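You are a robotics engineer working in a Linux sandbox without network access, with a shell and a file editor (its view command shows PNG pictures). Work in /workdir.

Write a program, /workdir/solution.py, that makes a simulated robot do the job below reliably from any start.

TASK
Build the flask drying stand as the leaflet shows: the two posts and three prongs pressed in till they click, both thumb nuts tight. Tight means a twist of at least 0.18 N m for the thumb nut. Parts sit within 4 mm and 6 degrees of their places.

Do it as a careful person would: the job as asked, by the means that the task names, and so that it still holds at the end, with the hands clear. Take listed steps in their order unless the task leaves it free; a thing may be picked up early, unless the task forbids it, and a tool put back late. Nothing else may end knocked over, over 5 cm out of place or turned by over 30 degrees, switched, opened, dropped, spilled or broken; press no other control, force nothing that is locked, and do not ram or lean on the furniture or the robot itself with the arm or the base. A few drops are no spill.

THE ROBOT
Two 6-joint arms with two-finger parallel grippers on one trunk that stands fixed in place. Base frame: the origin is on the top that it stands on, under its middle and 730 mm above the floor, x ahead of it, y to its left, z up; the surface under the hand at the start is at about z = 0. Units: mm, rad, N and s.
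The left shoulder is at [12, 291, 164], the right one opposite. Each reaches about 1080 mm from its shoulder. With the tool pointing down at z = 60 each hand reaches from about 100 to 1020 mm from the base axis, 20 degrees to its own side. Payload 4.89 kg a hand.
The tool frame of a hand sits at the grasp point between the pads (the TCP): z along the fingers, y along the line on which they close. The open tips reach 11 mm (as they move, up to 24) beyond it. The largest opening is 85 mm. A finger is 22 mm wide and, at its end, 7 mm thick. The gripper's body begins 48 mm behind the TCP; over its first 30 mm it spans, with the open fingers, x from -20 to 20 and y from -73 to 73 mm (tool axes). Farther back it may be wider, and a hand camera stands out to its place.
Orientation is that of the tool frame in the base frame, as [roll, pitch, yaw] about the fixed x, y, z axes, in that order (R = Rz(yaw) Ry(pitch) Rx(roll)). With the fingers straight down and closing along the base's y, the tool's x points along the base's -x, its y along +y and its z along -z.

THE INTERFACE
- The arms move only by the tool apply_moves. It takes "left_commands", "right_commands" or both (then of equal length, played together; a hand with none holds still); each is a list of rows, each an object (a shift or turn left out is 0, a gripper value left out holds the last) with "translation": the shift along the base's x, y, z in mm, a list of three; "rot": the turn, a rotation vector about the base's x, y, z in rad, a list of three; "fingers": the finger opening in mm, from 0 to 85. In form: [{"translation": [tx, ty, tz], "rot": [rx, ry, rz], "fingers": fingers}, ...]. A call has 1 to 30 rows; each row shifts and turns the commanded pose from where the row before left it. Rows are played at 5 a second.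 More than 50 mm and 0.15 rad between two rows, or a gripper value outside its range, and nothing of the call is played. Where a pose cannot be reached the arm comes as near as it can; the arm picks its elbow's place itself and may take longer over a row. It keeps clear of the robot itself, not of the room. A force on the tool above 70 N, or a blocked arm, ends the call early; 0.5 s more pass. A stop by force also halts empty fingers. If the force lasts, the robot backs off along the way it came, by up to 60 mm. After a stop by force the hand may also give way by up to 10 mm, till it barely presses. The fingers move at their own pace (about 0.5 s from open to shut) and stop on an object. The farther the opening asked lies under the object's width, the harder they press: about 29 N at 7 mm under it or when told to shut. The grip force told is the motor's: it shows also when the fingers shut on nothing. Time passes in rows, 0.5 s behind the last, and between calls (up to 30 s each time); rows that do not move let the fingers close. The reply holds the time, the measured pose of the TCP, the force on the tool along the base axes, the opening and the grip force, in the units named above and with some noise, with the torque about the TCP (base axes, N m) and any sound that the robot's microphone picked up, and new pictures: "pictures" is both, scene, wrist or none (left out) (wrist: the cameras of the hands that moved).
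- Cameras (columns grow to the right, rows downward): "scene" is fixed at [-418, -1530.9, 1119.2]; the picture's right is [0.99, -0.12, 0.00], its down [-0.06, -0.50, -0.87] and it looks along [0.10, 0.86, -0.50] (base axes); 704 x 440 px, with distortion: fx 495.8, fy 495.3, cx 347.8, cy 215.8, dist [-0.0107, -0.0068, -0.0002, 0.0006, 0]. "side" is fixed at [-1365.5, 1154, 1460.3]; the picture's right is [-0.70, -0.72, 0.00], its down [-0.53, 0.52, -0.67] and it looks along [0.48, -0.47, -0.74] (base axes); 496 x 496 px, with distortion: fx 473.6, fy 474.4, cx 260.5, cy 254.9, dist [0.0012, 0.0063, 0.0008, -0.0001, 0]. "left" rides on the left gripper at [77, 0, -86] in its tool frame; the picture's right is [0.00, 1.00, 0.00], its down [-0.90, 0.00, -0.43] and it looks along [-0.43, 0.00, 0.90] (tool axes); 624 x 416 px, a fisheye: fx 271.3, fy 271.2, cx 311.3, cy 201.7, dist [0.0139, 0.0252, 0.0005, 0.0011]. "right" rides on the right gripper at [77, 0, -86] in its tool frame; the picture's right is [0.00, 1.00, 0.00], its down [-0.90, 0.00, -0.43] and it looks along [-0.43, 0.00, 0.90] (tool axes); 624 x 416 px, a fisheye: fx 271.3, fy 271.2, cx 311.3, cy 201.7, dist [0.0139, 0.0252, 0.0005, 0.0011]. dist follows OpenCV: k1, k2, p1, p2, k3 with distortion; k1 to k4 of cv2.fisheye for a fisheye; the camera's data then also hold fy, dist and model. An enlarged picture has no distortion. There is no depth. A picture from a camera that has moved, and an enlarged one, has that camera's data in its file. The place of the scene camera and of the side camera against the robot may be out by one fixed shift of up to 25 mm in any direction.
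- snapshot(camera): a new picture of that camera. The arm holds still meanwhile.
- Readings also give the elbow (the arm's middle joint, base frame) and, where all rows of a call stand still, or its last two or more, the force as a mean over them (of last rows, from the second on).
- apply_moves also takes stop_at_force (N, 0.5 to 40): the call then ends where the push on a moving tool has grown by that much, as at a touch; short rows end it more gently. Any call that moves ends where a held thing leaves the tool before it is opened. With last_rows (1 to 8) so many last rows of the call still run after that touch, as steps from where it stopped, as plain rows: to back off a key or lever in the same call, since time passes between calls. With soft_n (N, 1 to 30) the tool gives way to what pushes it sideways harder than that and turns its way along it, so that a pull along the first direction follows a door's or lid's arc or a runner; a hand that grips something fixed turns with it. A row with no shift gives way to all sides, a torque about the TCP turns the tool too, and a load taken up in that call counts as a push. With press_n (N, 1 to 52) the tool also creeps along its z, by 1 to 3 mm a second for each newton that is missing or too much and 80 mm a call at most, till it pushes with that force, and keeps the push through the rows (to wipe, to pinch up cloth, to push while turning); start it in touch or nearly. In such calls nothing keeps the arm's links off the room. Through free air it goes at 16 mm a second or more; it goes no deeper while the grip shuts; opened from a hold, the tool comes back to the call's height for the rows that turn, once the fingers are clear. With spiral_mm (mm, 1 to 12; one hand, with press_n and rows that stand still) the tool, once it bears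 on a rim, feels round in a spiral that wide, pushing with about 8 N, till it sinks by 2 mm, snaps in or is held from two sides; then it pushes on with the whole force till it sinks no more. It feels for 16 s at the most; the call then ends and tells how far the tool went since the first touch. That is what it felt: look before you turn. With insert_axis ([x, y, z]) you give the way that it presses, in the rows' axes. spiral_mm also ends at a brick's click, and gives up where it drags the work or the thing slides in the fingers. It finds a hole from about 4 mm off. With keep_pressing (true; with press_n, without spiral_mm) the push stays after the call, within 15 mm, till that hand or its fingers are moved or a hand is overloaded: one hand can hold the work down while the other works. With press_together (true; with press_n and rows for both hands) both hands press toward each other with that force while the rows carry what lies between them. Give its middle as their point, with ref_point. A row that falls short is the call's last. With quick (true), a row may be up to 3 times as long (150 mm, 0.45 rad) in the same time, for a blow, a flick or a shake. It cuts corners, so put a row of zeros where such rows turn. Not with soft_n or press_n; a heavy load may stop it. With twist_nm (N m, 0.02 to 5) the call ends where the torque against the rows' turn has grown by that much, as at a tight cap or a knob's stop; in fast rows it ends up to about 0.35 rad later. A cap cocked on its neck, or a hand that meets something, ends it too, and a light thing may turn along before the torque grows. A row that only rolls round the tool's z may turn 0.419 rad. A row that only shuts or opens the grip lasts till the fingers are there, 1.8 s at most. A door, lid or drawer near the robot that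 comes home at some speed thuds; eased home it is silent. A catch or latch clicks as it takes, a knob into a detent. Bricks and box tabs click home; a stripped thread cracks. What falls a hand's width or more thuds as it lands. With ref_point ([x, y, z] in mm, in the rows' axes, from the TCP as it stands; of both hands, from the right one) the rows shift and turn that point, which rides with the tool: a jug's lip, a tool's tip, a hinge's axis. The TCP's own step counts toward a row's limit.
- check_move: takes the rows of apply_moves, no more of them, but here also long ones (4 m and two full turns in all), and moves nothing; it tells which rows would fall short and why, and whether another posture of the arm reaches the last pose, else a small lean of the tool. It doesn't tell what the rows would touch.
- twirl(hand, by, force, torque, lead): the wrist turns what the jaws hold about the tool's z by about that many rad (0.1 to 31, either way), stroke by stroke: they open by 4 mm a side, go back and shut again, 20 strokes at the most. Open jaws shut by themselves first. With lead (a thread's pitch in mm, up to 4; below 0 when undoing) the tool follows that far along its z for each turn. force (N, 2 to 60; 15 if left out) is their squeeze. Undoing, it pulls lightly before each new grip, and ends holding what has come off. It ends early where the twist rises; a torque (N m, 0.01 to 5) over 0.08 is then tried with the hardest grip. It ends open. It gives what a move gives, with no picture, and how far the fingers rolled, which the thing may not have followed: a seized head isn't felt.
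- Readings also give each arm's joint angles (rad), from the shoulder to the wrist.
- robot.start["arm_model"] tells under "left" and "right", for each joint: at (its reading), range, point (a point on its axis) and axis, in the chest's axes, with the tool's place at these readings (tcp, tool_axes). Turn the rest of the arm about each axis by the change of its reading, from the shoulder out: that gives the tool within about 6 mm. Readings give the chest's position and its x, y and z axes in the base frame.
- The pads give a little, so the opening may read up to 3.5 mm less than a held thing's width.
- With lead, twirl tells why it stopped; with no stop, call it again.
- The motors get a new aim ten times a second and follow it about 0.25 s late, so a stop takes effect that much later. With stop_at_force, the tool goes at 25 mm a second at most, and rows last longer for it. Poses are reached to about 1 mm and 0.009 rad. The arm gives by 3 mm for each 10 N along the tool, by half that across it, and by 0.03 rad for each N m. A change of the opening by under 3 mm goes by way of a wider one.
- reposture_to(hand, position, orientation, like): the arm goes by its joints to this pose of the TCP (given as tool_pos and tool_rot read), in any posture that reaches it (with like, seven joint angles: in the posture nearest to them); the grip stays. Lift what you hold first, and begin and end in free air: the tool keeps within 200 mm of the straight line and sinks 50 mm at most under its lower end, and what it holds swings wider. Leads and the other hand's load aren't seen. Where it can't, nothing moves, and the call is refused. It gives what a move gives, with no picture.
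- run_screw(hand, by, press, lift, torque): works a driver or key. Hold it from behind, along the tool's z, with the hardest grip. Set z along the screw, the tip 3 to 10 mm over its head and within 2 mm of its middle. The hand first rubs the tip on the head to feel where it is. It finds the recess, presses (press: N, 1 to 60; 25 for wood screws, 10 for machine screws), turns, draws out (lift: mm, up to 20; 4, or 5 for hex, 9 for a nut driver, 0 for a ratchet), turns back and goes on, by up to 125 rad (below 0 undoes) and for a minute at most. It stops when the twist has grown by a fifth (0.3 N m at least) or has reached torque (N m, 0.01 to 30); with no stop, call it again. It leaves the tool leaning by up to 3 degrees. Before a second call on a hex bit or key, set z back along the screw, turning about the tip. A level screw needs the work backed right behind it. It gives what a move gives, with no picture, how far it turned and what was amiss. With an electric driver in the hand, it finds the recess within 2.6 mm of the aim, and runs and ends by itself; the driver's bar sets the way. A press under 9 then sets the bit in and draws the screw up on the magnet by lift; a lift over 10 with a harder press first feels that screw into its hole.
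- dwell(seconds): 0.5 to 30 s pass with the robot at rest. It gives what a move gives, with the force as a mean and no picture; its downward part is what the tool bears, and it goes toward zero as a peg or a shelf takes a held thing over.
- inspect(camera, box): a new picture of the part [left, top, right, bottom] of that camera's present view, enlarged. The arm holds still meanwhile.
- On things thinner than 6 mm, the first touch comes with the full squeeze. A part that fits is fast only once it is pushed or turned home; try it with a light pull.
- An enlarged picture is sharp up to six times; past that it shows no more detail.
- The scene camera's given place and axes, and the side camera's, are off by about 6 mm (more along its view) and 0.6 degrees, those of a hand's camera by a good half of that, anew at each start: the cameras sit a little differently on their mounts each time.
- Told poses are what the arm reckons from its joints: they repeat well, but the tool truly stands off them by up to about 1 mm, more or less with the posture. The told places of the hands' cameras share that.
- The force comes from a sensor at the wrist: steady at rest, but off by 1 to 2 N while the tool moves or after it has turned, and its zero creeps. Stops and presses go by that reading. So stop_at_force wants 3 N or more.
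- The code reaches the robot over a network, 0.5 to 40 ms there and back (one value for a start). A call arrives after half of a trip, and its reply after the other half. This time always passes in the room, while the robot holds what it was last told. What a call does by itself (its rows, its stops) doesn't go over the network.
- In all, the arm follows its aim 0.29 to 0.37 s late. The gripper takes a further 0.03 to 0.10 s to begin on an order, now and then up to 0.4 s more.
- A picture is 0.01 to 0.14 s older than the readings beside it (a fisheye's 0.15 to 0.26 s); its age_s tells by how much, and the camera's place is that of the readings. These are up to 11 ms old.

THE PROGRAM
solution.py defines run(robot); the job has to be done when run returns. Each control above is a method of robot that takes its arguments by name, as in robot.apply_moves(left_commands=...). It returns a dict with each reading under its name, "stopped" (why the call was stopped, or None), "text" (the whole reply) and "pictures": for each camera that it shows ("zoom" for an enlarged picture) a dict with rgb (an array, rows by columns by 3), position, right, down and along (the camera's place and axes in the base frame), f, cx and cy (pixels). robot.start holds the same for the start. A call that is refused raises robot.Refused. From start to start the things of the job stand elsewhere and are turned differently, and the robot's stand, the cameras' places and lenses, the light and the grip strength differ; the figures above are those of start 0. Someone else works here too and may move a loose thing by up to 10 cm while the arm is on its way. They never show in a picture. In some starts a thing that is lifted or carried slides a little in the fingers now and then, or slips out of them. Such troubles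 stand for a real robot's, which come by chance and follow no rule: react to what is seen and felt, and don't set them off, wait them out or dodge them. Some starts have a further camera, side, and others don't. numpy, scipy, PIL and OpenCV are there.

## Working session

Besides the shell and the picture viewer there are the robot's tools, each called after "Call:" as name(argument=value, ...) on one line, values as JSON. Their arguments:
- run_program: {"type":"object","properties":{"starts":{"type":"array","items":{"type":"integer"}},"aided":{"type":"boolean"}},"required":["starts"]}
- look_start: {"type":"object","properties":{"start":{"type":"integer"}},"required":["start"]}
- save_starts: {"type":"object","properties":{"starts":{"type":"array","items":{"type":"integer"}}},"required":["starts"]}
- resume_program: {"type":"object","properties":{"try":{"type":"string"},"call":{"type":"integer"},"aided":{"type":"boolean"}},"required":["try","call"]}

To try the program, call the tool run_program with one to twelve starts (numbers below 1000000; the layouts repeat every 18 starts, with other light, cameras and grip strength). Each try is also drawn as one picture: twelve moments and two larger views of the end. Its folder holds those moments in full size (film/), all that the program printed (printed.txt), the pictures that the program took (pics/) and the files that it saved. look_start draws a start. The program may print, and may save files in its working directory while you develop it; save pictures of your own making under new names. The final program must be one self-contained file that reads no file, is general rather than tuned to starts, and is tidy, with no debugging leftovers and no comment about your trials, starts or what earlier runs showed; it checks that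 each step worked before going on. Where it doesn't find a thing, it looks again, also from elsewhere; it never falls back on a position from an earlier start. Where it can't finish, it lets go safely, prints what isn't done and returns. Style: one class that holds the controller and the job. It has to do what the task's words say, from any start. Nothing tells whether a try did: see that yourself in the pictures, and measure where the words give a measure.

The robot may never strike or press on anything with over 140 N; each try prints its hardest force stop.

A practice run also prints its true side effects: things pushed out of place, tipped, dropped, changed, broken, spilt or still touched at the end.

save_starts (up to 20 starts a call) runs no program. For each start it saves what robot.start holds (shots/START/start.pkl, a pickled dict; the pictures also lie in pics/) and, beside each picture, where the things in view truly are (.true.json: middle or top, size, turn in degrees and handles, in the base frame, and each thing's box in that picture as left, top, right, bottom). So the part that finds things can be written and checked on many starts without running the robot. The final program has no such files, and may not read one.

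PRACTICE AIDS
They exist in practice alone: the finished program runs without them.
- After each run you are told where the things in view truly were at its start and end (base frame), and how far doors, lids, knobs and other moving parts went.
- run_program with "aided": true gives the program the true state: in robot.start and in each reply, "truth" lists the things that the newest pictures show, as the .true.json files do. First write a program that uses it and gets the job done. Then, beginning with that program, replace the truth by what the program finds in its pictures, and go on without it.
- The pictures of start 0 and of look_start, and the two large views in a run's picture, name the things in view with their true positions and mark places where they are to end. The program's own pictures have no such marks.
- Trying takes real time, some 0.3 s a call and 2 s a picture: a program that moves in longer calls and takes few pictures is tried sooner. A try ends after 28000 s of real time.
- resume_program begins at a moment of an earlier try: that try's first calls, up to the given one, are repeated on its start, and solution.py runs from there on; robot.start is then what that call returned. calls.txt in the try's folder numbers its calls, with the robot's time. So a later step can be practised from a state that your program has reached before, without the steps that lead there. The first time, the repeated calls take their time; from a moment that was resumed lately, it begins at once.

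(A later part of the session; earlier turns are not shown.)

```bash
cd /workdir; cat src/c_motion.py src/f_plan.py
```

```text
class StandBuilder:
    """The controller and the job."""

    def __init__(self, robot):
        self.robot = robot
        self.readings = robot.start
        self.catches = 0
        self.random = np.random.default_rng(0)
        self.things = {name: SimpleNamespace(name=name, kind=KINDS[name.split()[0]], pose=None, carrier=None,
                                             found=False, confirmed=False, done=False, misfits=0) for name in NAMES}
        for name, pose in IN_HOLDER.items():
            self.things[name].pose, self.things[name].carrier, self.things[name].found = pose, 'holder', True
        self.mount_error = {hand: np.zeros(6) for hand in HANDS}
        self.calibrated = set()
        self.leaflet_doubt = 9.0
        self.table_colour = {}

    # ------------------------------------------------------------ state

    def call(self, control, **arguments):
        """Works a control; keeps the readings, and count of the catches that were heard to snap in or pop out."""
        reply = getattr(self.robot, control)(**arguments)
        if 'left_tool_pos' in reply:
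            self.readings = reply
        heard = str(reply.get('heard') or '')
        self.catches += heard.count('snap') - heard.count('pop')
        return reply

    def tool(self, hand):
        pose = shift(*self.readings[hand + '_tool_pos'])
        pose[:3, :3] = Rotation.from_euler('xyz', self.readings[hand + '_tool_rot']).as_matrix()
        return pose

    def joints(self, hand):
        return np.delete(self.readings[hand + '_joint angles'], 2)

    def gap(self, hand):
        return float(np.clip(self.readings[hand + '_finger_gap'], 0, 85))

    def pose_of(self, thing):
        """A thing's pose in the base frame; thing.pose counts from its carrier, a hand or another thing."""
        if thing.carrier is None:
            return thing.pose
        if thing.carrier in HANDS:
            return self.tool(thing.carrier) @ thing.pose
        return self.pose_of(self.things[thing.carrier]) @ thing.pose

    def put(self, thing, pose, carrier=None):
        """Notes that a thing is at this pose of the base frame and rides on that carrier."""
        thing.carrier, thing.pose, thing.found = carrier, np.eye(4), True
        thing.pose = inverse(self.pose_of(thing)) @ pose

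    def lose(self, thing):
        """Notes that a thing has to be looked for again, first on the table under its last place."""
        pose = self.pose_of(thing)
        self.put(thing, shift(z=-carry(pose, thing.kind.corners)[:, 2].min()) @ pose)
        thing.found = thing.confirmed = thing.done = False

    def held_by(self, hand):
        return next((thing for thing in self.things.values() if thing.carrier == hand), None)

    def standing(self):
        """The known things that are in no hand."""
        return [thing for thing in self.things.values() if self.known(thing) and thing.carrier not in HANDS]

    def robot_spheres(self, hand, joints=None):
        """Middles and radii of the spheres that cover an arm and its hand."""
        poses, arm = forward(hand, self.joints(hand) if joints is None else joints)
        spheres = hand_spheres(self.gap(hand))
        return np.vstack([arm[0], carry(poses[0], spheres[:, :3])]), np.r_[ARM_RADII, spheres[:, 3]]

    # ------------------------------------------------------------ room to move

    def load_of(self, hand):
        thing = self.held_by(hand)
        return None if thing is None else spheres_of(thing.kind, thing.pose)

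    def rooms(self, hand, joints, gap, load=None, handled=None, floor=0.0, other=None):
        """The room beyond the safety margins (below 0: too close); a row for each hazard, a column for each posture.

        The first row is that of the shoulder's housing, which no posture but the swing can mend.
        load: spheres of a held thing in the tool frame. handled: name of the thing that is taken or let go.
        floor: least height of hand and load. other: the other arm's joints; without them only its pedestal counts.
        """
        joints = np.atleast_2d(joints)
        if not np.isfinite(joints).all():
            return np.full((1, len(joints)), -np.inf)
        poses, arm = forward(hand, joints)
        spheres = hand_spheres(gap) if load is None else np.vstack([hand_spheres(gap), load])
        middles = np.concatenate([arm, carry(poses, spheres[:, :3])], axis=1)
        radii = np.r_[ARM_RADII, spheres[:, 3]]
        margins = np.where(radii > 30, 14.0, np.where(radii > 10, 7.0, 1.0))
        margins[:UPPER_PARTS] = 3.0
        others, other_radii = self.robot_spheres(other_hand(hand), other)
        count = PEDESTAL if other is None else None
        gripper = len(ARM_RADII) + 4
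        own = np.arange(len(radii)) < len(ARM_RADII) + len(hand_spheres(gap))
        berth = np.where(own, 28.0, -8.0 if handled else 20.0)
        wide = radii + berth
        rooms = [
            np.full(len(joints), np.inf),
            gaps_between(middles[:, WRIST_PARTS:], wide[WRIST_PARTS:], arm[:, :UPPER_PARTS], radii[:UPPER_PARTS]) + 1,
            gaps_between(middles[:, gripper:], wide[gripper:], arm[:, FOREARM_PARTS], radii[FOREARM_PARTS]) - 2,
            gaps_between(middles, wide, others[:count], other_radii[:count]),
            gaps_between(middles, radii + berth.clip(6, 14), MAST[:, :3], MAST[:, 3]),
            (middles[:, UPPER_PARTS:, 2] - (radii + margins)[UPPER_PARTS:]).min(axis=1) - floor,
        ]
        low = np.flatnonzero((middles[..., 2] - radii).min(axis=0) < 320)
        low = low[low >= PEDESTAL]
        for pose, blocks, name in self.obstacles():
            chosen = low if name != handled else low[(radii[low] > 14) & (load is None)]
            chosen = chosen[(length(middles[:, chosen] - pose[:3, 3]) - radii[chosen]).min(axis=0) < span(blocks) + 40]
            distance = distance_to_blocks(middles[:, chosen], pose, blocks) - (radii + margins)[chosen]
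            rooms[0] = np.minimum(rooms[0], distance[:, chosen < HOUSING].min(axis=1, initial=np.inf))
            doubt = self.leaflet_doubt if name == 'leaflet' else 0.0
            rooms.append(distance[:, chosen >= HOUSING].min(axis=1, initial=np.inf) - doubt)
        return np.array(rooms)

    def slack(self, hand, poses, handled=None):
        """For each tool pose, the least room that the hand has with its present load and the other arm as it stands."""
        return self.rooms(hand, joints_for(hand, poses), self.gap(hand), self.load_of(hand), handled,
                          other=self.joints(other_hand(hand))).min(axis=0)

    def obstacles(self):
        """Pose, blocks and name of all that is in the way, with stand-ins for tall things not yet found."""
        found = [(self.pose_of(thing), thing.kind.blocks, thing.name) for thing in self.standing()]
        return found + [(np.eye(4), zone, 'unknown') for name, zone in UNSEEN_ZONES.items()
                        if self.things[name].pose is None]

    def route(self, hand, end, other, tries):
        """Legs of joint angles to a posture, above the low things and past the other arm's posture; or None.

        It gives the other arm and the mast a wide berth if it can, and nothing less room than its two ends do.
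        """
        start, gap, load = self.joints(hand), self.gap(hand), self.load_of(hand)

        def room(postures):
            return self.rooms(hand, postures, gap, load, floor=TRAVEL_FLOOR, other=other)

        def leg(first, last):
            return np.linspace(first, last, 2 + int(abs(last - first).max() / 0.035))

        if abs(end - start).max() < 0.03:
            return []
        direct = room(leg(start, end))
        at_ends = direct[:, [0, -1]].min(axis=1, keepdims=True) - 1
        if (direct[:, -1] < np.minimum(-3, direct[:, 0])).any() or direct[0].min() < min(0, at_ends[0, 0]):
            return None
        for berth, attempt in product((30, 0), range(tries // 2)):
            least = np.minimum(at_ends, berth * np.isin(np.arange(len(direct)), (3, 4))[:, None])
            spread = np.array([0.3, 0.3, 0.4, 0.0, 0.1, 0.8]) * min(1.5, 0.2 + 5 * attempt / tries)
            stops = [start]
            for share in () if attempt == 0 else (self.random.uniform(0.3, 0.7),) if attempt % 2 else (0.1, 0.9):
                change = self.random.normal(size=6) * spread
                change[1:3] -= self.random.uniform(0, 0.4) * np.array([0.4, 0.6])
                change[3] = change[1] + change[2]
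                stops.append(np.clip(start + share * (end - start) + change, JOINT_LOW + 0.1, JOINT_HIGH - 0.1))
            stops.append(end)
            legs = [leg(first, last) for first, last in zip(stops, stops[1:])]
            if all((room(postures) >= least).all() for postures in (stops, np.vstack(legs)[::5], *legs)):
                return legs
        return None

    def ways_to(self, hand, postures):
        """Routes for both arms: the idle one clear of all these postures, then the hand to the last; or None."""
        idle = other_hand(hand)
        poses, arm = forward(hand, postures)
        spheres = hand_spheres(85)
        middles, radii = np.concatenate([arm, carry(poses, spheres[:, :3])], axis=1), np.r_[ARM_RADII, spheres[:, 3]]
        parkings, failures = PARKINGS + [self.joints(idle)], 0
        gaps = [gaps_between(middles, radii, *(part[PEDESTAL:] for part in self.robot_spheres(idle, parked))).min()
                for parked in parkings]
        liking = np.minimum(gaps, 100) - np.arange(len(parkings))
        liking[-1] += 45 * (parkings[-1][0] < -1)
        for index in np.argsort(-liking):
            if failures < 3 and gaps[index] > 28:
                aside = self.route(idle, parkings[index], self.joints(hand), 30)
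                legs = None if aside is None else self.route(hand, postures[-1], parkings[index], 200)
                if legs is not None:
                    return SimpleNamespace(routes={idle: aside, hand: legs}, gap=gaps[index])
                failures += aside is not None
        return None

    # ------------------------------------------------------------ moving

    def play(self, hand, poses, rest=0, speed=1.0, **options):
        """Moves the tool through closely spaced poses in few rows; tells why it stopped short, or None."""
        rows, last = [], self.tool(hand)
        for pose, following in zip(poses, list(poses[1:]) + [None]):
            if following is None or (length(following[:3, 3] - last[:3, 3]) > 45 * speed
                                     or length(rotation_between(last, following)) > 0.14):
                rows.append(row(pose[:3, 3] - last[:3, 3], rotation_between(last, pose)))
                last = pose
        rows += [row()] * rest
        for first in range(0, len(rows), 30):
            stopped = self.call('apply_moves', **{hand + '_commands': rows[first:first + 30]}, **options)['stopped']
            if stopped:
                return stopped
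        if length((last - self.tool(hand))[:3, 3]) > 9:
            self.call('dwell', seconds=1.0)
        return 'it fell short' if length((last - self.tool(hand))[:3, 3]) > 9 else None

    def move(self, hand, pose, **options):
        return self.play(hand, straight(self.tool(hand), pose)[1:], **options)

    def set_gap(self, hand, gap):
        self.call('apply_moves', **{hand + '_commands': [{'fingers': float(gap)}] * 2})

    def lowest(self, pose, gap, load=None):
        spheres = hand_spheres(gap) if load is None else np.vstack([hand_spheres(gap), load])
        return (carry(pose, spheres[:, :3])[:, 2] - spheres[:, 3]).min()

    def drawn_back(self, pose, gap, load=None):
        """The pose drawn back along the tool till hand and load are above the low things."""
        rise = max(0.0, TRAVEL_FLOOR + 12 - self.lowest(pose, gap, load))
        return pose @ shift(z=-rise / max(0.4, -pose[2, 2]))

    def ways_up(self, pose, gap, load):
        """The poses above the low things that are reached along the tool and straight up."""
        drawn = self.drawn_back(pose, gap, load)
        return [drawn] if pose[2, 2] < -0.999 else [drawn, shift(z=(drawn - pose)[2, 3]) @ pose]

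    def must(self, stopped):
        if stopped:
            raise RuntimeError(f'a move ended early: {stopped}')

    def rise(self, hand):
        """Takes the hand up out of the low things, the way that leaves most room."""
        here, gap, load = self.tool(hand), self.gap(hand), self.load_of(hand)
        if self.lowest(here, gap, load) < TRAVEL_FLOOR + 6:
            ends = self.ways_up(here, gap, load)
            rooms = [self.slack(hand, straight(here, end)).clip(max=0).mean() for end in ends]
            self.must(self.move(hand, ends[np.argmax(rooms)]))

    def follow(self, ways):
        for hand, legs in ways.routes.items():
            for postures in legs:
                self.must(self.play(hand, forward(hand, postures)[0][1:], rest=2 * (postures is legs[-1])))

    def reach(self, hand, postures):
        """Goes to the last of these postures with the other arm clear of them all; tells whether there was a way."""
        self.rise(hand)
        ways = self.ways_to(hand, postures) if np.isfinite(postures).all() else None
        if ways is not None:
            self.follow(ways)
        return ways is not None

    # ------------------------------------------------------------ planning

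    def hand_at_work(self):
        return max(HANDS, key=lambda hand: self.joints(hand)[0])

    def stance(self, hand, thing, contact, grip, hover, aside=np.eye(4), tight=False):
        """The way down to a tool pose at which the thing is taken or let go, and its cost; None if there is no room.

        tight: the fingers open little, and the thing may brush past what it lies against.
        """
        gap = thing.kind.width + (NARROW_OPENING if tight else OPENING)
        above, lifted = shift(*hover * approach(contact)) @ contact, aside @ shift(z=hover) @ contact
        low = joints_for(hand, straight(contact, above, 20))
        if self.rooms(hand, low, gap, handled=thing.name).min() < 0:
            return None
        load = spheres_of(thing.kind, inverse(grip))
        for top in self.ways_up(lifted, thing.kind.width, load):
            high = joints_for(hand, straight(lifted, top, 30))
            if self.rooms(hand, high, gap, load * [1, 1, 1, 0.55 if tight else 1], handled=thing.name).min() >= 0:
                postures = np.vstack([low, high])
                leeway = np.minimum(postures - JOINT_LOW, JOINT_HIGH - postures).min(axis=0)
                slant = np.arccos(np.clip(-contact[2, 2], -1, 1))
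                return SimpleNamespace(hand=hand, contact=contact, hover=hover, above=above, postures=postures,
                                       grip=grip, gap=gap,
                                       cost=4 * slant + 2 * np.maximum(0, 0.3 - leeway).sum() + 3 * tight)
        return None

    def way_out(self, thing):
        """The level shift that takes a thing out from under the pedestals' overhang before it is lifted."""
        pose, travel = self.pose_of(thing), np.zeros(3)
        for x, y, radius in PEDESTALS:
            missing = radius - distance_to_blocks(np.array([[x, y, 8.0]]), pose, thing.kind.blocks)[0]
            travel[:2] += 1.4 * max(0.0, missing) * unit(pose[:2, 3] - [x, y])
        return shift(*travel * (thing.carrier is None))

    def taking(self, hand, thing, grip):
        """The stance for a grip; the hand's bulk is kept on the side of the stand, where the table is known."""
        pose = self.pose_of(thing)
        contact = pose @ grip
        hover = carry(pose, thing.kind.corners)[:, 2].max() + 12 - self.lowest(contact, thing.kind.width)
        way = (hand, thing, contact, grip, max(30, hover), self.way_out(thing))
        stance = self.stance(*way) or self.stance(*way, tight=True)
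        if stance:
            outward = (pose - self.things['base'].pose)[:2, 3]
            bulk = carry(contact, hand_spheres(thing.kind.width)[:, :3])[:, :2] - pose[:2, 3]
            stance.cost += ramp(length(outward), 250, 400) * max(0, (bulk @ unit(outward)).max() - 30) / 60
        return stance

    def settings(self, hand, thing, grip, seat, roll):
        """The stances to set a thing, so gripped, on its seat, the best first; roll: the wrist's angle before."""
        stances = []
        if thing.kind is KINDS['nut'] and seat[2, 3] > PLATE_TOP and grip[2, 2] > -0.995:
            return []
        for spin in np.arange(thing.kind.turns) * 2 * np.pi / thing.kind.turns:
            contact = seat @ turn(z=spin) @ grip
            level = contact[2, 2] < -0.35 and abs(contact[2, 1]) < 0.25
            stance = level and self.stance(hand, thing, contact, grip, thing.kind.lead_in + 10)
            if stance:
                camera = carry(inverse(self.things['base'].pose) @ stance.above, CAMERA)[0]
                stance.cost += 0.1 * abs(stance.postures[0, 5] - roll) + length(camera[:2]) / 200
                stance.spin = turn(z=spin)
                stances.append(stance)
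        return sorted(stances, key=lambda stance: stance.cost)

    def grips(self, thing, seat):
        """Tool poses in the thing's frame whose finger tips stay off the ground, here and at the seat.

        Each comes with its own cost and the least that its stances can cost.
        """
        pose, shape = self.pose_of(thing), thing.kind
        lean = abs(np.arccos(np.clip(pose[2, 2], -1, 1)) - np.arccos(attitude(pose)))
        tips = np.vstack([points([-11, 11], [-gap / 2 - 7, gap / 2 + 7], [finger_reach(gap)])
                          for gap in (shape.width, shape.width + OPENING)])
        for spot, spin, tilt in product(shape.spots, np.arange(shape.turns) * 2 * np.pi / shape.turns, TILTS):
            grip = shift(*spot) @ turn(z=spin) @ turn(y=tilt) @ DOWN
            ups = np.array([pose[2, :3], UP if attitude(seat) == UPRIGHT else -unit(grip[:3, 2] * [1, 1, 0])])
            slants = np.arccos(np.clip(-ups @ grip[:3, 2], -1, 1))
            if slants.max() < 1.1 and abs(ups[0] @ grip[:3, 1]) < 0.1 + lean:
                for up in ups:
                    way = up - (up @ grip[:3, 1]) * grip[:3, 1]
                    missing = (shape.corners @ up).min() + 2.5 - (carry(grip, tips) @ up).min()
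                    grip = shift(*way * max(0, missing) / (way @ up)) @ grip
                astray = length(np.subtract(spot, shape.spots[0]))
                yield 0.3 * (astray > 0) + astray / 120 + slants ** 2 @ [0.7, 0.9], 4 * slants.sum(), grip

    def plan(self, thing, seat):
        """The cheapest stance to take a thing such that it can then be set on its seat, or None."""
        best = None
        for offset, slant, grip in sorted(self.grips(thing, seat), key=lambda one: one[0] + one[1]):
            if best and best.cost < offset + slant:
                break
            for hand in HANDS:
                taking = self.taking(hand, thing, grip)
                if taking is None or (best and best.cost < offset + taking.cost):
                    continue
                for setting in self.settings(hand, thing, grip, seat, taking.postures[0, 5])[:1]:
                    taking.cost += offset + setting.cost + 0.2 * (hand != self.hand_at_work())
                    if best is None or taking.cost < best.cost:
                        taking.ways = self.ways_to(hand, taking.postures)
                        if taking.ways:
                            taking.cost += 2 * (1 - ramp(taking.ways.gap, 28, 90))
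                            best = min(best or taking, taking, key=lambda stance: stance.cost)
        return best

    def distances(self, spots, thing):
        """For each obstacle but this thing, how far the points are from it."""
        return [distance_to_blocks(spots, pose, blocks)
                for pose, blocks, name in self.obstacles() if name != thing.name]

    def free_places(self, thing, way):
        """A few poses in this attitude on the table near the stand, clear of other things."""
        resting, spheres = rest(thing.kind, way), spheres_of(thing.kind, np.eye(4))
        places = np.array([shift(x, y) @ turn(z=yaw) @ resting for x, y, yaw in
                           points(range(170, 451, 35), range(-315, 316, 35), np.arange(8) * np.pi / 4)])
        spots = carry(places, spheres[:, :3])
        rooms = self.distances(spots, thing)
        rooms += [length(spots[..., :2] - (x, y)) - 1.7 * radius for x, y, radius in PEDESTALS]
        rooms += [560 - spots[..., 0], 420 - abs(spots[..., 1])]
        room = (np.min(rooms, axis=0) - spheres[:, 3]).min(axis=1)
        liking = np.minimum(room, 70) - 0.02 * length(places[:, :2, 3] - [330, 0])
        liking += self.random.uniform(0, 12, len(room))
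        return [places[index] for index in np.argsort(-liking)[:6] if room[index] > 12]

    def crowding(self, thing, places):
        """How far other things stand into the room that fingers and hand need to take a thing at these places."""
        floor, total = carry(thing.pose, thing.kind.corners)[:, 2].min(), 0.0
        for radius in (thing.kind.width / 2 + 30, 105):
            middles = places * [1, 1, 0] + (floor + radius) * UP
            gaps = self.distances(middles, thing)
            gaps += [length(places[..., :2] - (x, y)) - size for x, y, size in PEDESTALS]
            total = total + (np.maximum(0, radius - np.array(gaps)) ** 2).sum(axis=0)
        return np.sqrt(total)

    def pushes(self, thing):
        """Level pushes on a thing's sides that would give it more room, the best first."""
        shape, frame, found = thing.kind, heading(thing.kind, thing.pose), []
        corners, spots = carry(thing.pose, shape.corners), carry(thing.pose, shape.spots)
        middle, spheres = frame[:3, 3], spheres_of(shape, thing.pose)
        inertia = 0.4 * (length((corners - middle)[:, :2]) ** 2).max()

        def room(travel):
            return np.min(np.array(self.distances(spheres[:, :3] + travel, thing)) - spheres[:, 3])

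        crowded, least = self.crowding(thing, spots).min(), min(room(0), 0) - 2
        for side in np.arange(8) * np.pi / 4:
            outward, across = (frame @ turn(z=side))[:3, :2].T
            face = corners[corners @ outward > (corners @ outward).max() - 3]
            height = max(corners[:, 2].min() + 2.5, face[:, 2].min() - 1)
            offsets = np.linspace((face @ across).min() - 4, (face @ across).max() + 4, 5)
            for offset, slant in product(offsets, (-0.45, 0, 0.45)):
                point = outward * (face @ outward).max() + across * offset + height * UP
                way, lever = -turn(z=slant)[:3, :3] @ outward, np.cross(UP, point - middle)
                drift = np.linalg.solve(np.eye(3) + np.outer(lever, lever) / inertia, way)
                flow = drift + np.cross(UP, spots - middle) * (lever @ drift) / inertia
                for stroke in (20, 40, 65, 100):
                    if room(stroke * drift) < least:
                        break
                    gain = crowded - self.crowding(thing, spots + stroke * flow).min() - 0.1 * stroke
                    gain += self.random.uniform(0, 5) - 6 * abs(slant)
                    found.append(SimpleNamespace(point=point, outward=outward, way=way, stroke=stroke,
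                                                 drift=stroke * drift, gain=gain))
        return sorted(found, key=lambda push: -push.gain)

    def push_starts(self, hand, push):
        """Tool poses with the shut finger tips just before the point of a push, the steepest first."""
        poses, yaw = [], np.arctan2(push.outward[1], push.outward[0])
        for tilt, spin, distance in product((0, 0.3, -0.3, 0.6, -0.6), np.arange(4) * np.pi / 2, (11, 14, 18, 24)):
            pose = turn(z=yaw + spin) @ turn(y=tilt) @ DOWN @ shift(z=-finger_reach(0))
            poses.append(shift(*push.point + distance * push.outward - self.lowest(pose, 0) * UP) @ pose)
        poses = np.array(poses)
        joints = joints_for(hand, poses)
        free = np.isfinite(joints).all(axis=1)
        if free.any():
            free[free] = self.rooms(hand, joints[free], 0).min(axis=0) >= 0
        return [group[clear][0] for group, clear in zip(poses.reshape(-1, 4, 4, 4), free.reshape(-1, 4)) if clear.any()]

    def plan_push(self, thing):
        """The best push that a hand has room for, with that hand, its start and its way there; or None."""
        starts = {}
        for push, hand in product(self.pushes(thing), sorted(HANDS, key=lambda hand: hand != self.hand_at_work())):
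            key = (hand, *push.point, *push.outward)
            if key not in starts:
                starts[key] = self.push_starts(hand, push)
            for start in starts[key]:
                end = shift(*push.stroke * push.way) @ start
                along = joints_for(hand, np.vstack([straight(self.drawn_back(end, 0), end, 25), straight(end, start)]))
                if self.rooms(hand, along, 0, np.empty((0, 4)), thing.name).min() >= 0:
                    down = joints_for(hand, straight(start, self.drawn_back(start, 0), 20))
                    push.ways = self.rooms(hand, down, 0).min() >= 0 and self.ways_to(hand, np.vstack([along, down]))
                    if push.ways:
                        push.hand, push.start = hand, start
                        return push
        return None
```

```bash
cd /workdir; cat src/e_find.py
```

```text
    # ------------------------------------------------------------ finding

    def fit(self, thing, views, guess, spread=RESTING, **options):
        options.setdefault('frame', heading(thing.kind, guess))
        fit = fit_pose(views, self.edges_of(thing, guess), guess, spread, self.hiders(thing, guess), **options)
        fit.seen /= self.exposure(thing)
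        return fit

    def exposure(self, thing):
        """How much of a thing's outlines can show at best: the base gets covered by the parts on it."""
        return 1 / (1 + (thing.name == 'base') * len(self.riders(thing)) / 8)

    def outline(self, thing, pose):
        return carry(pose, np.vstack([corners for corners, _ in self.edges_of(thing, pose)]))

    def share_in_sight(self, thing, view):
        pose = self.pose_of(thing)
        return in_sight(view, self.outline(thing, pose), self.hiders(thing, pose)).mean() / self.exposure(thing)

    def taken(self, thing, pose):
        """Whether another thing already stands where this one would."""
        core = carry(pose, [thing.kind.middle, *getattr(thing.kind, 'spots', [])[:1]])
        return any(distance_to_blocks(core, self.pose_of(other), other.kind.blocks).min() < 2.5
                   for other in self.standing()
                   if other.found and other is not thing and other.carrier != thing.name
                   and (thing.name, other.name) != ('grid', 'base'))

    def spot(self, thing, view, reach=None):
        """Looks for a thing on the table, within reach of its last place or anywhere; notes it if it shows."""
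        best, least = None, 0.62
        for score, guess in self.candidates(thing, [view], reach)[:3]:
            if score < 0.5 + 0.2 * self.exposure(thing) or self.taken(thing, guess):
                continue
            if not self.edges_of(thing, guess):
                best = guess
                break
            fit = self.fit(thing, [self.enlarge(view, self.outline(thing, guess))], guess,
                           RESTING if view.hand in self.calibrated else ROUGH, radii=(8, 5, 3, 2, 1.2, 0.8))
            if view.hand not in self.calibrated:
                fit.pose = shift(*fit.pose[:2, 3]) @ turn(z=np.arctan2(fit.pose[1, 0], fit.pose[0, 0]))
            if fit.seen > 0.4 and fit.quality > least:
                best, least = fit.pose, fit.quality
            if least > 0.85:
                break
        if best is not None:
            self.put(thing, best)
        return best is not None

    def refit(self, thing, view, reach=np.inf):
        """Measures a thing that is within reach of where it is thought to be; tells whether it shows there."""
        pose = self.pose_of(thing)
        fit = self.fit(thing, [self.enlarge(view, self.outline(thing, pose))], pose)
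        moved = length((fit.pose - pose)[:3, 3])
        shows = fit.seen > 0.25 and fit.quality > (0.45 if moved < 2 else 0.58) and moved < reach
        if shows:
            self.put(thing, fit.pose, thing.carrier)
        return shows

    def track(self, thing, view):
        """Measures a known thing afresh, also if it or its carrier has been moved; tells whether it shows."""
        if thing.carrier is None:
            return self.refit(thing, view) or self.spot(thing, view, 25) or self.spot(thing, view, 130)
        return self.refit(thing, view, 3) or (self.track(self.things[thing.carrier], view) and self.refit(thing, view))

    def watch(self, view, but):
        """Notes where loose things near the hand have been moved to."""
        for thing in self.standing():
            if (thing.carrier is None and thing.found and thing is not but and self.edges_of(thing, thing.pose)
                    and length(thing.pose[:2, 3] - view.tool[:2, 3]) < 380 and self.share_in_sight(thing, view) > 0.7
                    and self.candidates(thing, [view], 12)[0][0] < 0.65):
                self.spot(thing, view, 130)

    def views_over(self, hand, place, heights, offsets=(-45,)):
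        """Postures all round from which the hand's camera looks down on a place; more aslant with more offset."""
        poses = np.array([shift(*place[:2], height) @ turn(z=index * np.pi / 4) @ DOWN @ shift(x=offset)
                          for index, height, offset in zip(range(8), cycle(heights), cycle(offsets))])
        postures = [joints for joints in joints_for(hand, poses) if self.rooms(hand, joints, 85).min() > 0]
        return sorted(postures, key=lambda joints: abs(joints[5] - np.copysign(3, self.joints(hand)[5])))

    def tour(self, hand, postures, count):
        """Takes pictures from this many of the postures, evenly spread."""
        for index in np.unique(np.linspace(0, len(postures) - 1, min(count, len(postures))).round()).astype(int):
            if self.reach(hand, [postures[index]]):
                if self.gap(hand) < 80 and not self.held_by(hand):
                    self.set_gap(hand, 85)
                yield self.snapshot(hand)

    def lookouts(self, things):
        """Hands and postures to look for things from: over their last places first, then over the whole table."""
        hands = sorted(HANDS, key=lambda hand: hand != self.hand_at_work())
        for thing in things:
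            if thing.pose is not None:
                place = carry(thing.pose, thing.kind.middle)
                views = [(hand, joints) for hand in hands for joints in self.views_over(hand, place, [330], [40])[::3]]
                yield from views[:3]
        for places, hand in product((LOOKOUTS[:2], LOOKOUTS[2:]), hands):
            for x, y, yaw in places:
                side = MIRROR[hand][1]
                yield hand, joints_for(hand, shift(x, side * y, 430) @ turn(z=side * np.radians(yaw)) @ DOWN)[0]

    def sits(self, thing, view):
        """Whether a part shows just where it is thought to be; of the shiny pegs, less of the outline ever shows."""
        pose = self.pose_of(thing)
        fit = self.fit(thing, [self.enlarge(view, self.outline(thing, pose))], pose, [2, 2, 1, 0.02, 0.02, 0.02])
        return fit.quality > (0.38 if thing.name in IN_HOLDER else 0.7) and length((fit.pose - pose)[:2, 3]) < 4

    def in_place(self, thing, view):
        """Looks whether a lost part has come to rest on its own seat or back in the holder; notes it if so."""
        last = thing.pose
        for carrier, places in (('base', SEATS), ('holder', IN_HOLDER)):
            if thing.name in places and self.things[carrier].found:
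                thing.pose, thing.carrier = places[thing.name], carrier
                pose = self.pose_of(thing)
                thing.found = (length((pose - last)[:2, 3]) < 60 and (carrier == 'base' or not self.taken(thing, pose))
                               and self.sits(thing, view))
                if thing.found:
                    return True
        thing.pose, thing.carrier = last, None
        return False

    def on_shelf(self, thing, pose):
        """Whether a part at this pose would be lying on the mounted shelf."""
        shelf, below = self.things['shelf'], carry(pose, [thing.kind.middle])
        below[:, 2] = carry(pose, thing.kind.corners)[:, 2].min()
        return shelf.carrier == 'base' and distance_to_blocks(below, self.pose_of(shelf), shelf.kind.blocks)[0] < 10

    def loose_fit(self, thing, views, guess):
        """Fits a part that may rest at any height and aslant."""
        spread = [8, 8, 8, *self.look_of(thing, guess).sway, 0.12]
        return self.fit(thing, views, guess, spread, radii=(8, 5, 3, 2, 1.2, 0.8, 0.8))

    def unexplained(self, thing, view):
        """The view as it serves to find a fallen part: blind to known things, but for flat ones that it may lie on."""
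        base, pale = self.things['base'], thing.kind in (KINDS['post'], KINDS['shelf'])
        flat = [base] + [self.things[name] for name in ('grid', 'holder', 'shelf')[:3 - pale]]
        blind = self.occluders(thing, *flat) + [(base.pose, base.kind.blocks[1:])]
        colours = against_plate(view, base.pose, 0.58 if thing.name == 'shelf' else 1.0) if pale else view.colours
        return SimpleNamespace(**dict(vars(view), blind=blind, colours=colours))

    def resting_pose(self, thing, views, zooms):
        """How a fallen part rests near its noted place, by views from several sides; None if it is not there."""
        shape, fits, views = thing.kind, [], [self.unexplained(thing, view) for view in views]
        heights = (SHELF_TOP,) if self.on_shelf(thing, thing.pose) else (0, 12, 24, 38, 52)
        for way, look in shape.looks.items():
            rests, guesses = [rest(shape, way, lean, height) for lean in look.leans for height in heights], []
            for score, guess in self.candidates(thing, views, 45, rests):
                if score > 0.55 and len(guesses) < 4 and not self.taken(thing, guess) and all(
                        apart(shape, guess, other) > 8 for other in guesses):
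                    guesses.append(guess)
            count = 1 if way != LYING else 12 if shape is KINDS['nut'] else 2
            for guess, yaw in product(guesses, np.arange(count) * 2 * np.pi / count):
                middle = heading(shape, guess)
                fits.append(self.loose_fit(thing, zooms, middle @ turn(z=yaw) @ inverse(middle) @ guess))
        fits = [fit for fit in fits if fit.seen > 0.25 and fit.strain < 15]
        fits = [self.loose_fit(thing, zooms, fit.pose) for fit in sorted(fits, key=lambda fit: -fit.quality)[:3]] + fits
        fits = [fit for fit in fits if fit.quality > 0.5 and fit.strain < 15
                and not self.taken(thing, fit.pose) and carry(fit.pose, shape.corners)[:, 2].min() > -6]
        if not fits:
            return None
        best = max(fits, key=lambda fit: fit.evidence).pose
        for level in (0, PLATE_TOP, SHELF_TOP):
            if apart(shape, laid_flat(shape, best, level), best) < 4.5:
                return self.fit(thing, zooms, laid_flat(shape, best, level)).pose
        return best

    def clear_views(self, hand, thing, place):
        """Postures from which nothing known hides a place; slanting ones too if steep ones are few."""
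        clear = []
        for height, offset in ((260, 50), (235, 140)):
            for joints in self.views_over(hand, place, [height], [offset])[:7] if len(clear) < 3 else ():
                eye = carry(forward(hand, joints)[0][0], CAMERA)[0]
                if all(distance_to_hit(eye, unit(place - eye)[None], *occluder)[0] > length(place - eye) - 5
                       for occluder in self.occluders(thing)):
                    clear.append(joints)
        return clear

    def examine(self, thing, guess):
        """Looks at a place from several sides to learn how a fallen part rests there; tells whether it is there.

        A part that turns out to be just where it was missed counts as confirmed: one poor view no longer unsettles it.
        """
        last, middle, views, zooms = thing.pose, carry(guess, thing.kind.middle), [], []
        box = rim(*middle[:2], max(15, middle[2] - 45), length(thing.kind.corners - thing.kind.middle).max() + 25)
        box = np.vstack([box, carry(guess, thing.kind.corners) + 20 * UP])
        for hand in sorted(HANDS, key=lambda hand: hand != self.hand_at_work()):
            for view in self.tour(hand, self.clear_views(hand, thing, middle), 4) if len(views) < 3 else ():
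                views.append(view)
                zooms.append(self.enlarge(view, box))
        if len(views) < 2:
            return False
        self.measure_leaflet(views)
        thing.pose = guess
        pose, thing.pose = self.resting_pose(thing, views, zooms), last
        if pose is not None:
            thing.confirmed = length((carry(pose, thing.kind.middle) - carry(last, thing.kind.middle))[:2]) < 3
            self.put(thing, pose)
        return pose is not None

    def glimpse(self, thing, view, reach, ruled_out):
        """The likeliest pose at which one view shows a fallen part, away from places that are ruled out; or None."""
        shape, plain, best, least = thing.kind, self.unexplained(thing, view), None, 1.15
        for way, look in shape.looks.items():
            rests = [rest(shape, way, lean, height) for lean in look.leans for height in (0, PLATE_TOP)]
            guesses = self.candidates(thing, [plain], reach, rests)
            if self.things['shelf'].carrier == 'base':
                high = self.candidates(thing, [plain], reach, [rest(shape, way, height=SHELF_TOP)])
                guesses = [(score, guess) for score, guess in high if self.on_shelf(thing, guess)][:1] + guesses
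            guesses = [(score, guess) for score, guess in guesses
                       if score > 0.58 and not self.taken(thing, shift(z=8) @ guess)
                       and all(length(carry(guess, shape.middle) - place) > 25 for place in ruled_out)]
            for score, guess in guesses[:6]:
                fit = self.loose_fit(thing, [view], guess)
                merit = score + fit.quality * (fit.seen > 0.3) - 0.2 * (way == UPRIGHT and shape is KINDS['post'])
                if merit > least:
                    best, least = guess, merit
        return best

    def upset_pegs(self, view):
        """The pegs near the hand that no longer stand straight in the holder, noted as lost."""
        pegs = [peg for peg in self.riders(self.things['holder']) if self.things['holder'].found
                and length((self.pose_of(peg) - view.tool)[:2, 3]) < 170 and self.share_in_sight(peg, view) > 0.7]
        pegs = [peg for peg in pegs if not self.refit(peg, view, 4)]
        for peg in pegs:
            self.lose(peg)
        return pegs

    def search(self, *things):
        """Looks over the table from one place after another till these things are found; tells whether they are."""
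        wanted, ruled_out = [thing for thing in things if not thing.found], []
        for index, (hand, joints) in enumerate(self.lookouts(list(wanted))):
            if all(thing.found for thing in wanted):
                break
            for view in self.tour(hand, [joints], 1):
                if any(thing.name in IN_HOLDER for thing in wanted):
                    wanted += self.upset_pegs(view)
                for thing in (thing for thing in wanted if not thing.found):
                    if thing.pose is None or thing.name not in SEATS:
                        self.spot(thing, view)
                    elif not self.in_place(thing, view):
                        guess = self.glimpse(thing, view, 330 if index < 3 else None, ruled_out)
                        if guess is not None and not self.examine(thing, guess):
                            ruled_out.append(carry(guess, thing.kind.middle))
                        if guess is not None:
                            break
        return all(thing.found for thing in things)

    def find(self, thing):
        """Makes sure that there is a place to go to for a thing."""
        if thing.carrier == 'holder' and not self.search(self.things['holder']):
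            self.lose(thing)
        if not self.search(thing):
            raise RuntimeError(f'the {thing.name} is nowhere to be seen')

    def measure_leaflet(self, views):
        """Measures the leaflet by its edges, so that the hands may come close to it."""
        leaflet = self.things['leaflet']
        if leaflet.found:
            fit = fit_pose(views, LEAFLET_EDGES, leaflet.pose, [10, 10, 0.3, 0.003, 0.003, 0.04],
                           self.occluders(leaflet), leaflet.pose, radii=(12, 8, 5, 3, 2, 1.5))
            if fit.seen > 0.2 and fit.quality > 0.65:
                leaflet.pose, self.leaflet_doubt = fit.pose, 1.0

    def calibrate(self, hand):
        """Finds how a hand's camera sits on its mount, from views of the base all round."""
        base, views, zooms, places = self.things['base'], [], [], []
        self.find(base)
        for view in self.tour(hand, self.views_over(hand, base.pose[:3, 3], [235, 370], [-45, 45, -75]), 6):
            score, pose = self.candidates(base, [view], 130)[0]
            if score > 0.75:
                base.pose = pose
                views.append(view)
                zooms.append(self.enlarge(view, self.outline(base, pose)))
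                places.extend(pose[:2, 3])
        if len(views) >= 3:
            system = np.vstack([np.c_[np.eye(2), -view.tool[:2, :2]] for view in views])
            base.pose[:2, 3], offset = np.linalg.lstsq(system, places, rcond=None)[0].reshape(2, 2)
            for view in zooms:
                view.error = view.error + np.r_[offset, 0, 0, 0, 0]
            fit = self.fit(base, zooms, base.pose, [8, 8, 0.2, 0.002, 0.002, 0.05], mount=True,
                           radii=(8, 8, 5, 3, 2, 1.2, 0.8, 0.8))
            if fit.quality > 0.8 and fit.strain < 4:
                self.put(base, fit.pose)
                self.mount_error[hand] = fit.mount
                self.calibrated.add(hand)
                for view in views:
                    view.error = fit.mount
                return self.measure_leaflet(views)
        self.lose(base)
        raise RuntimeError(f'the views of the base from the {hand} hand do not agree')
```

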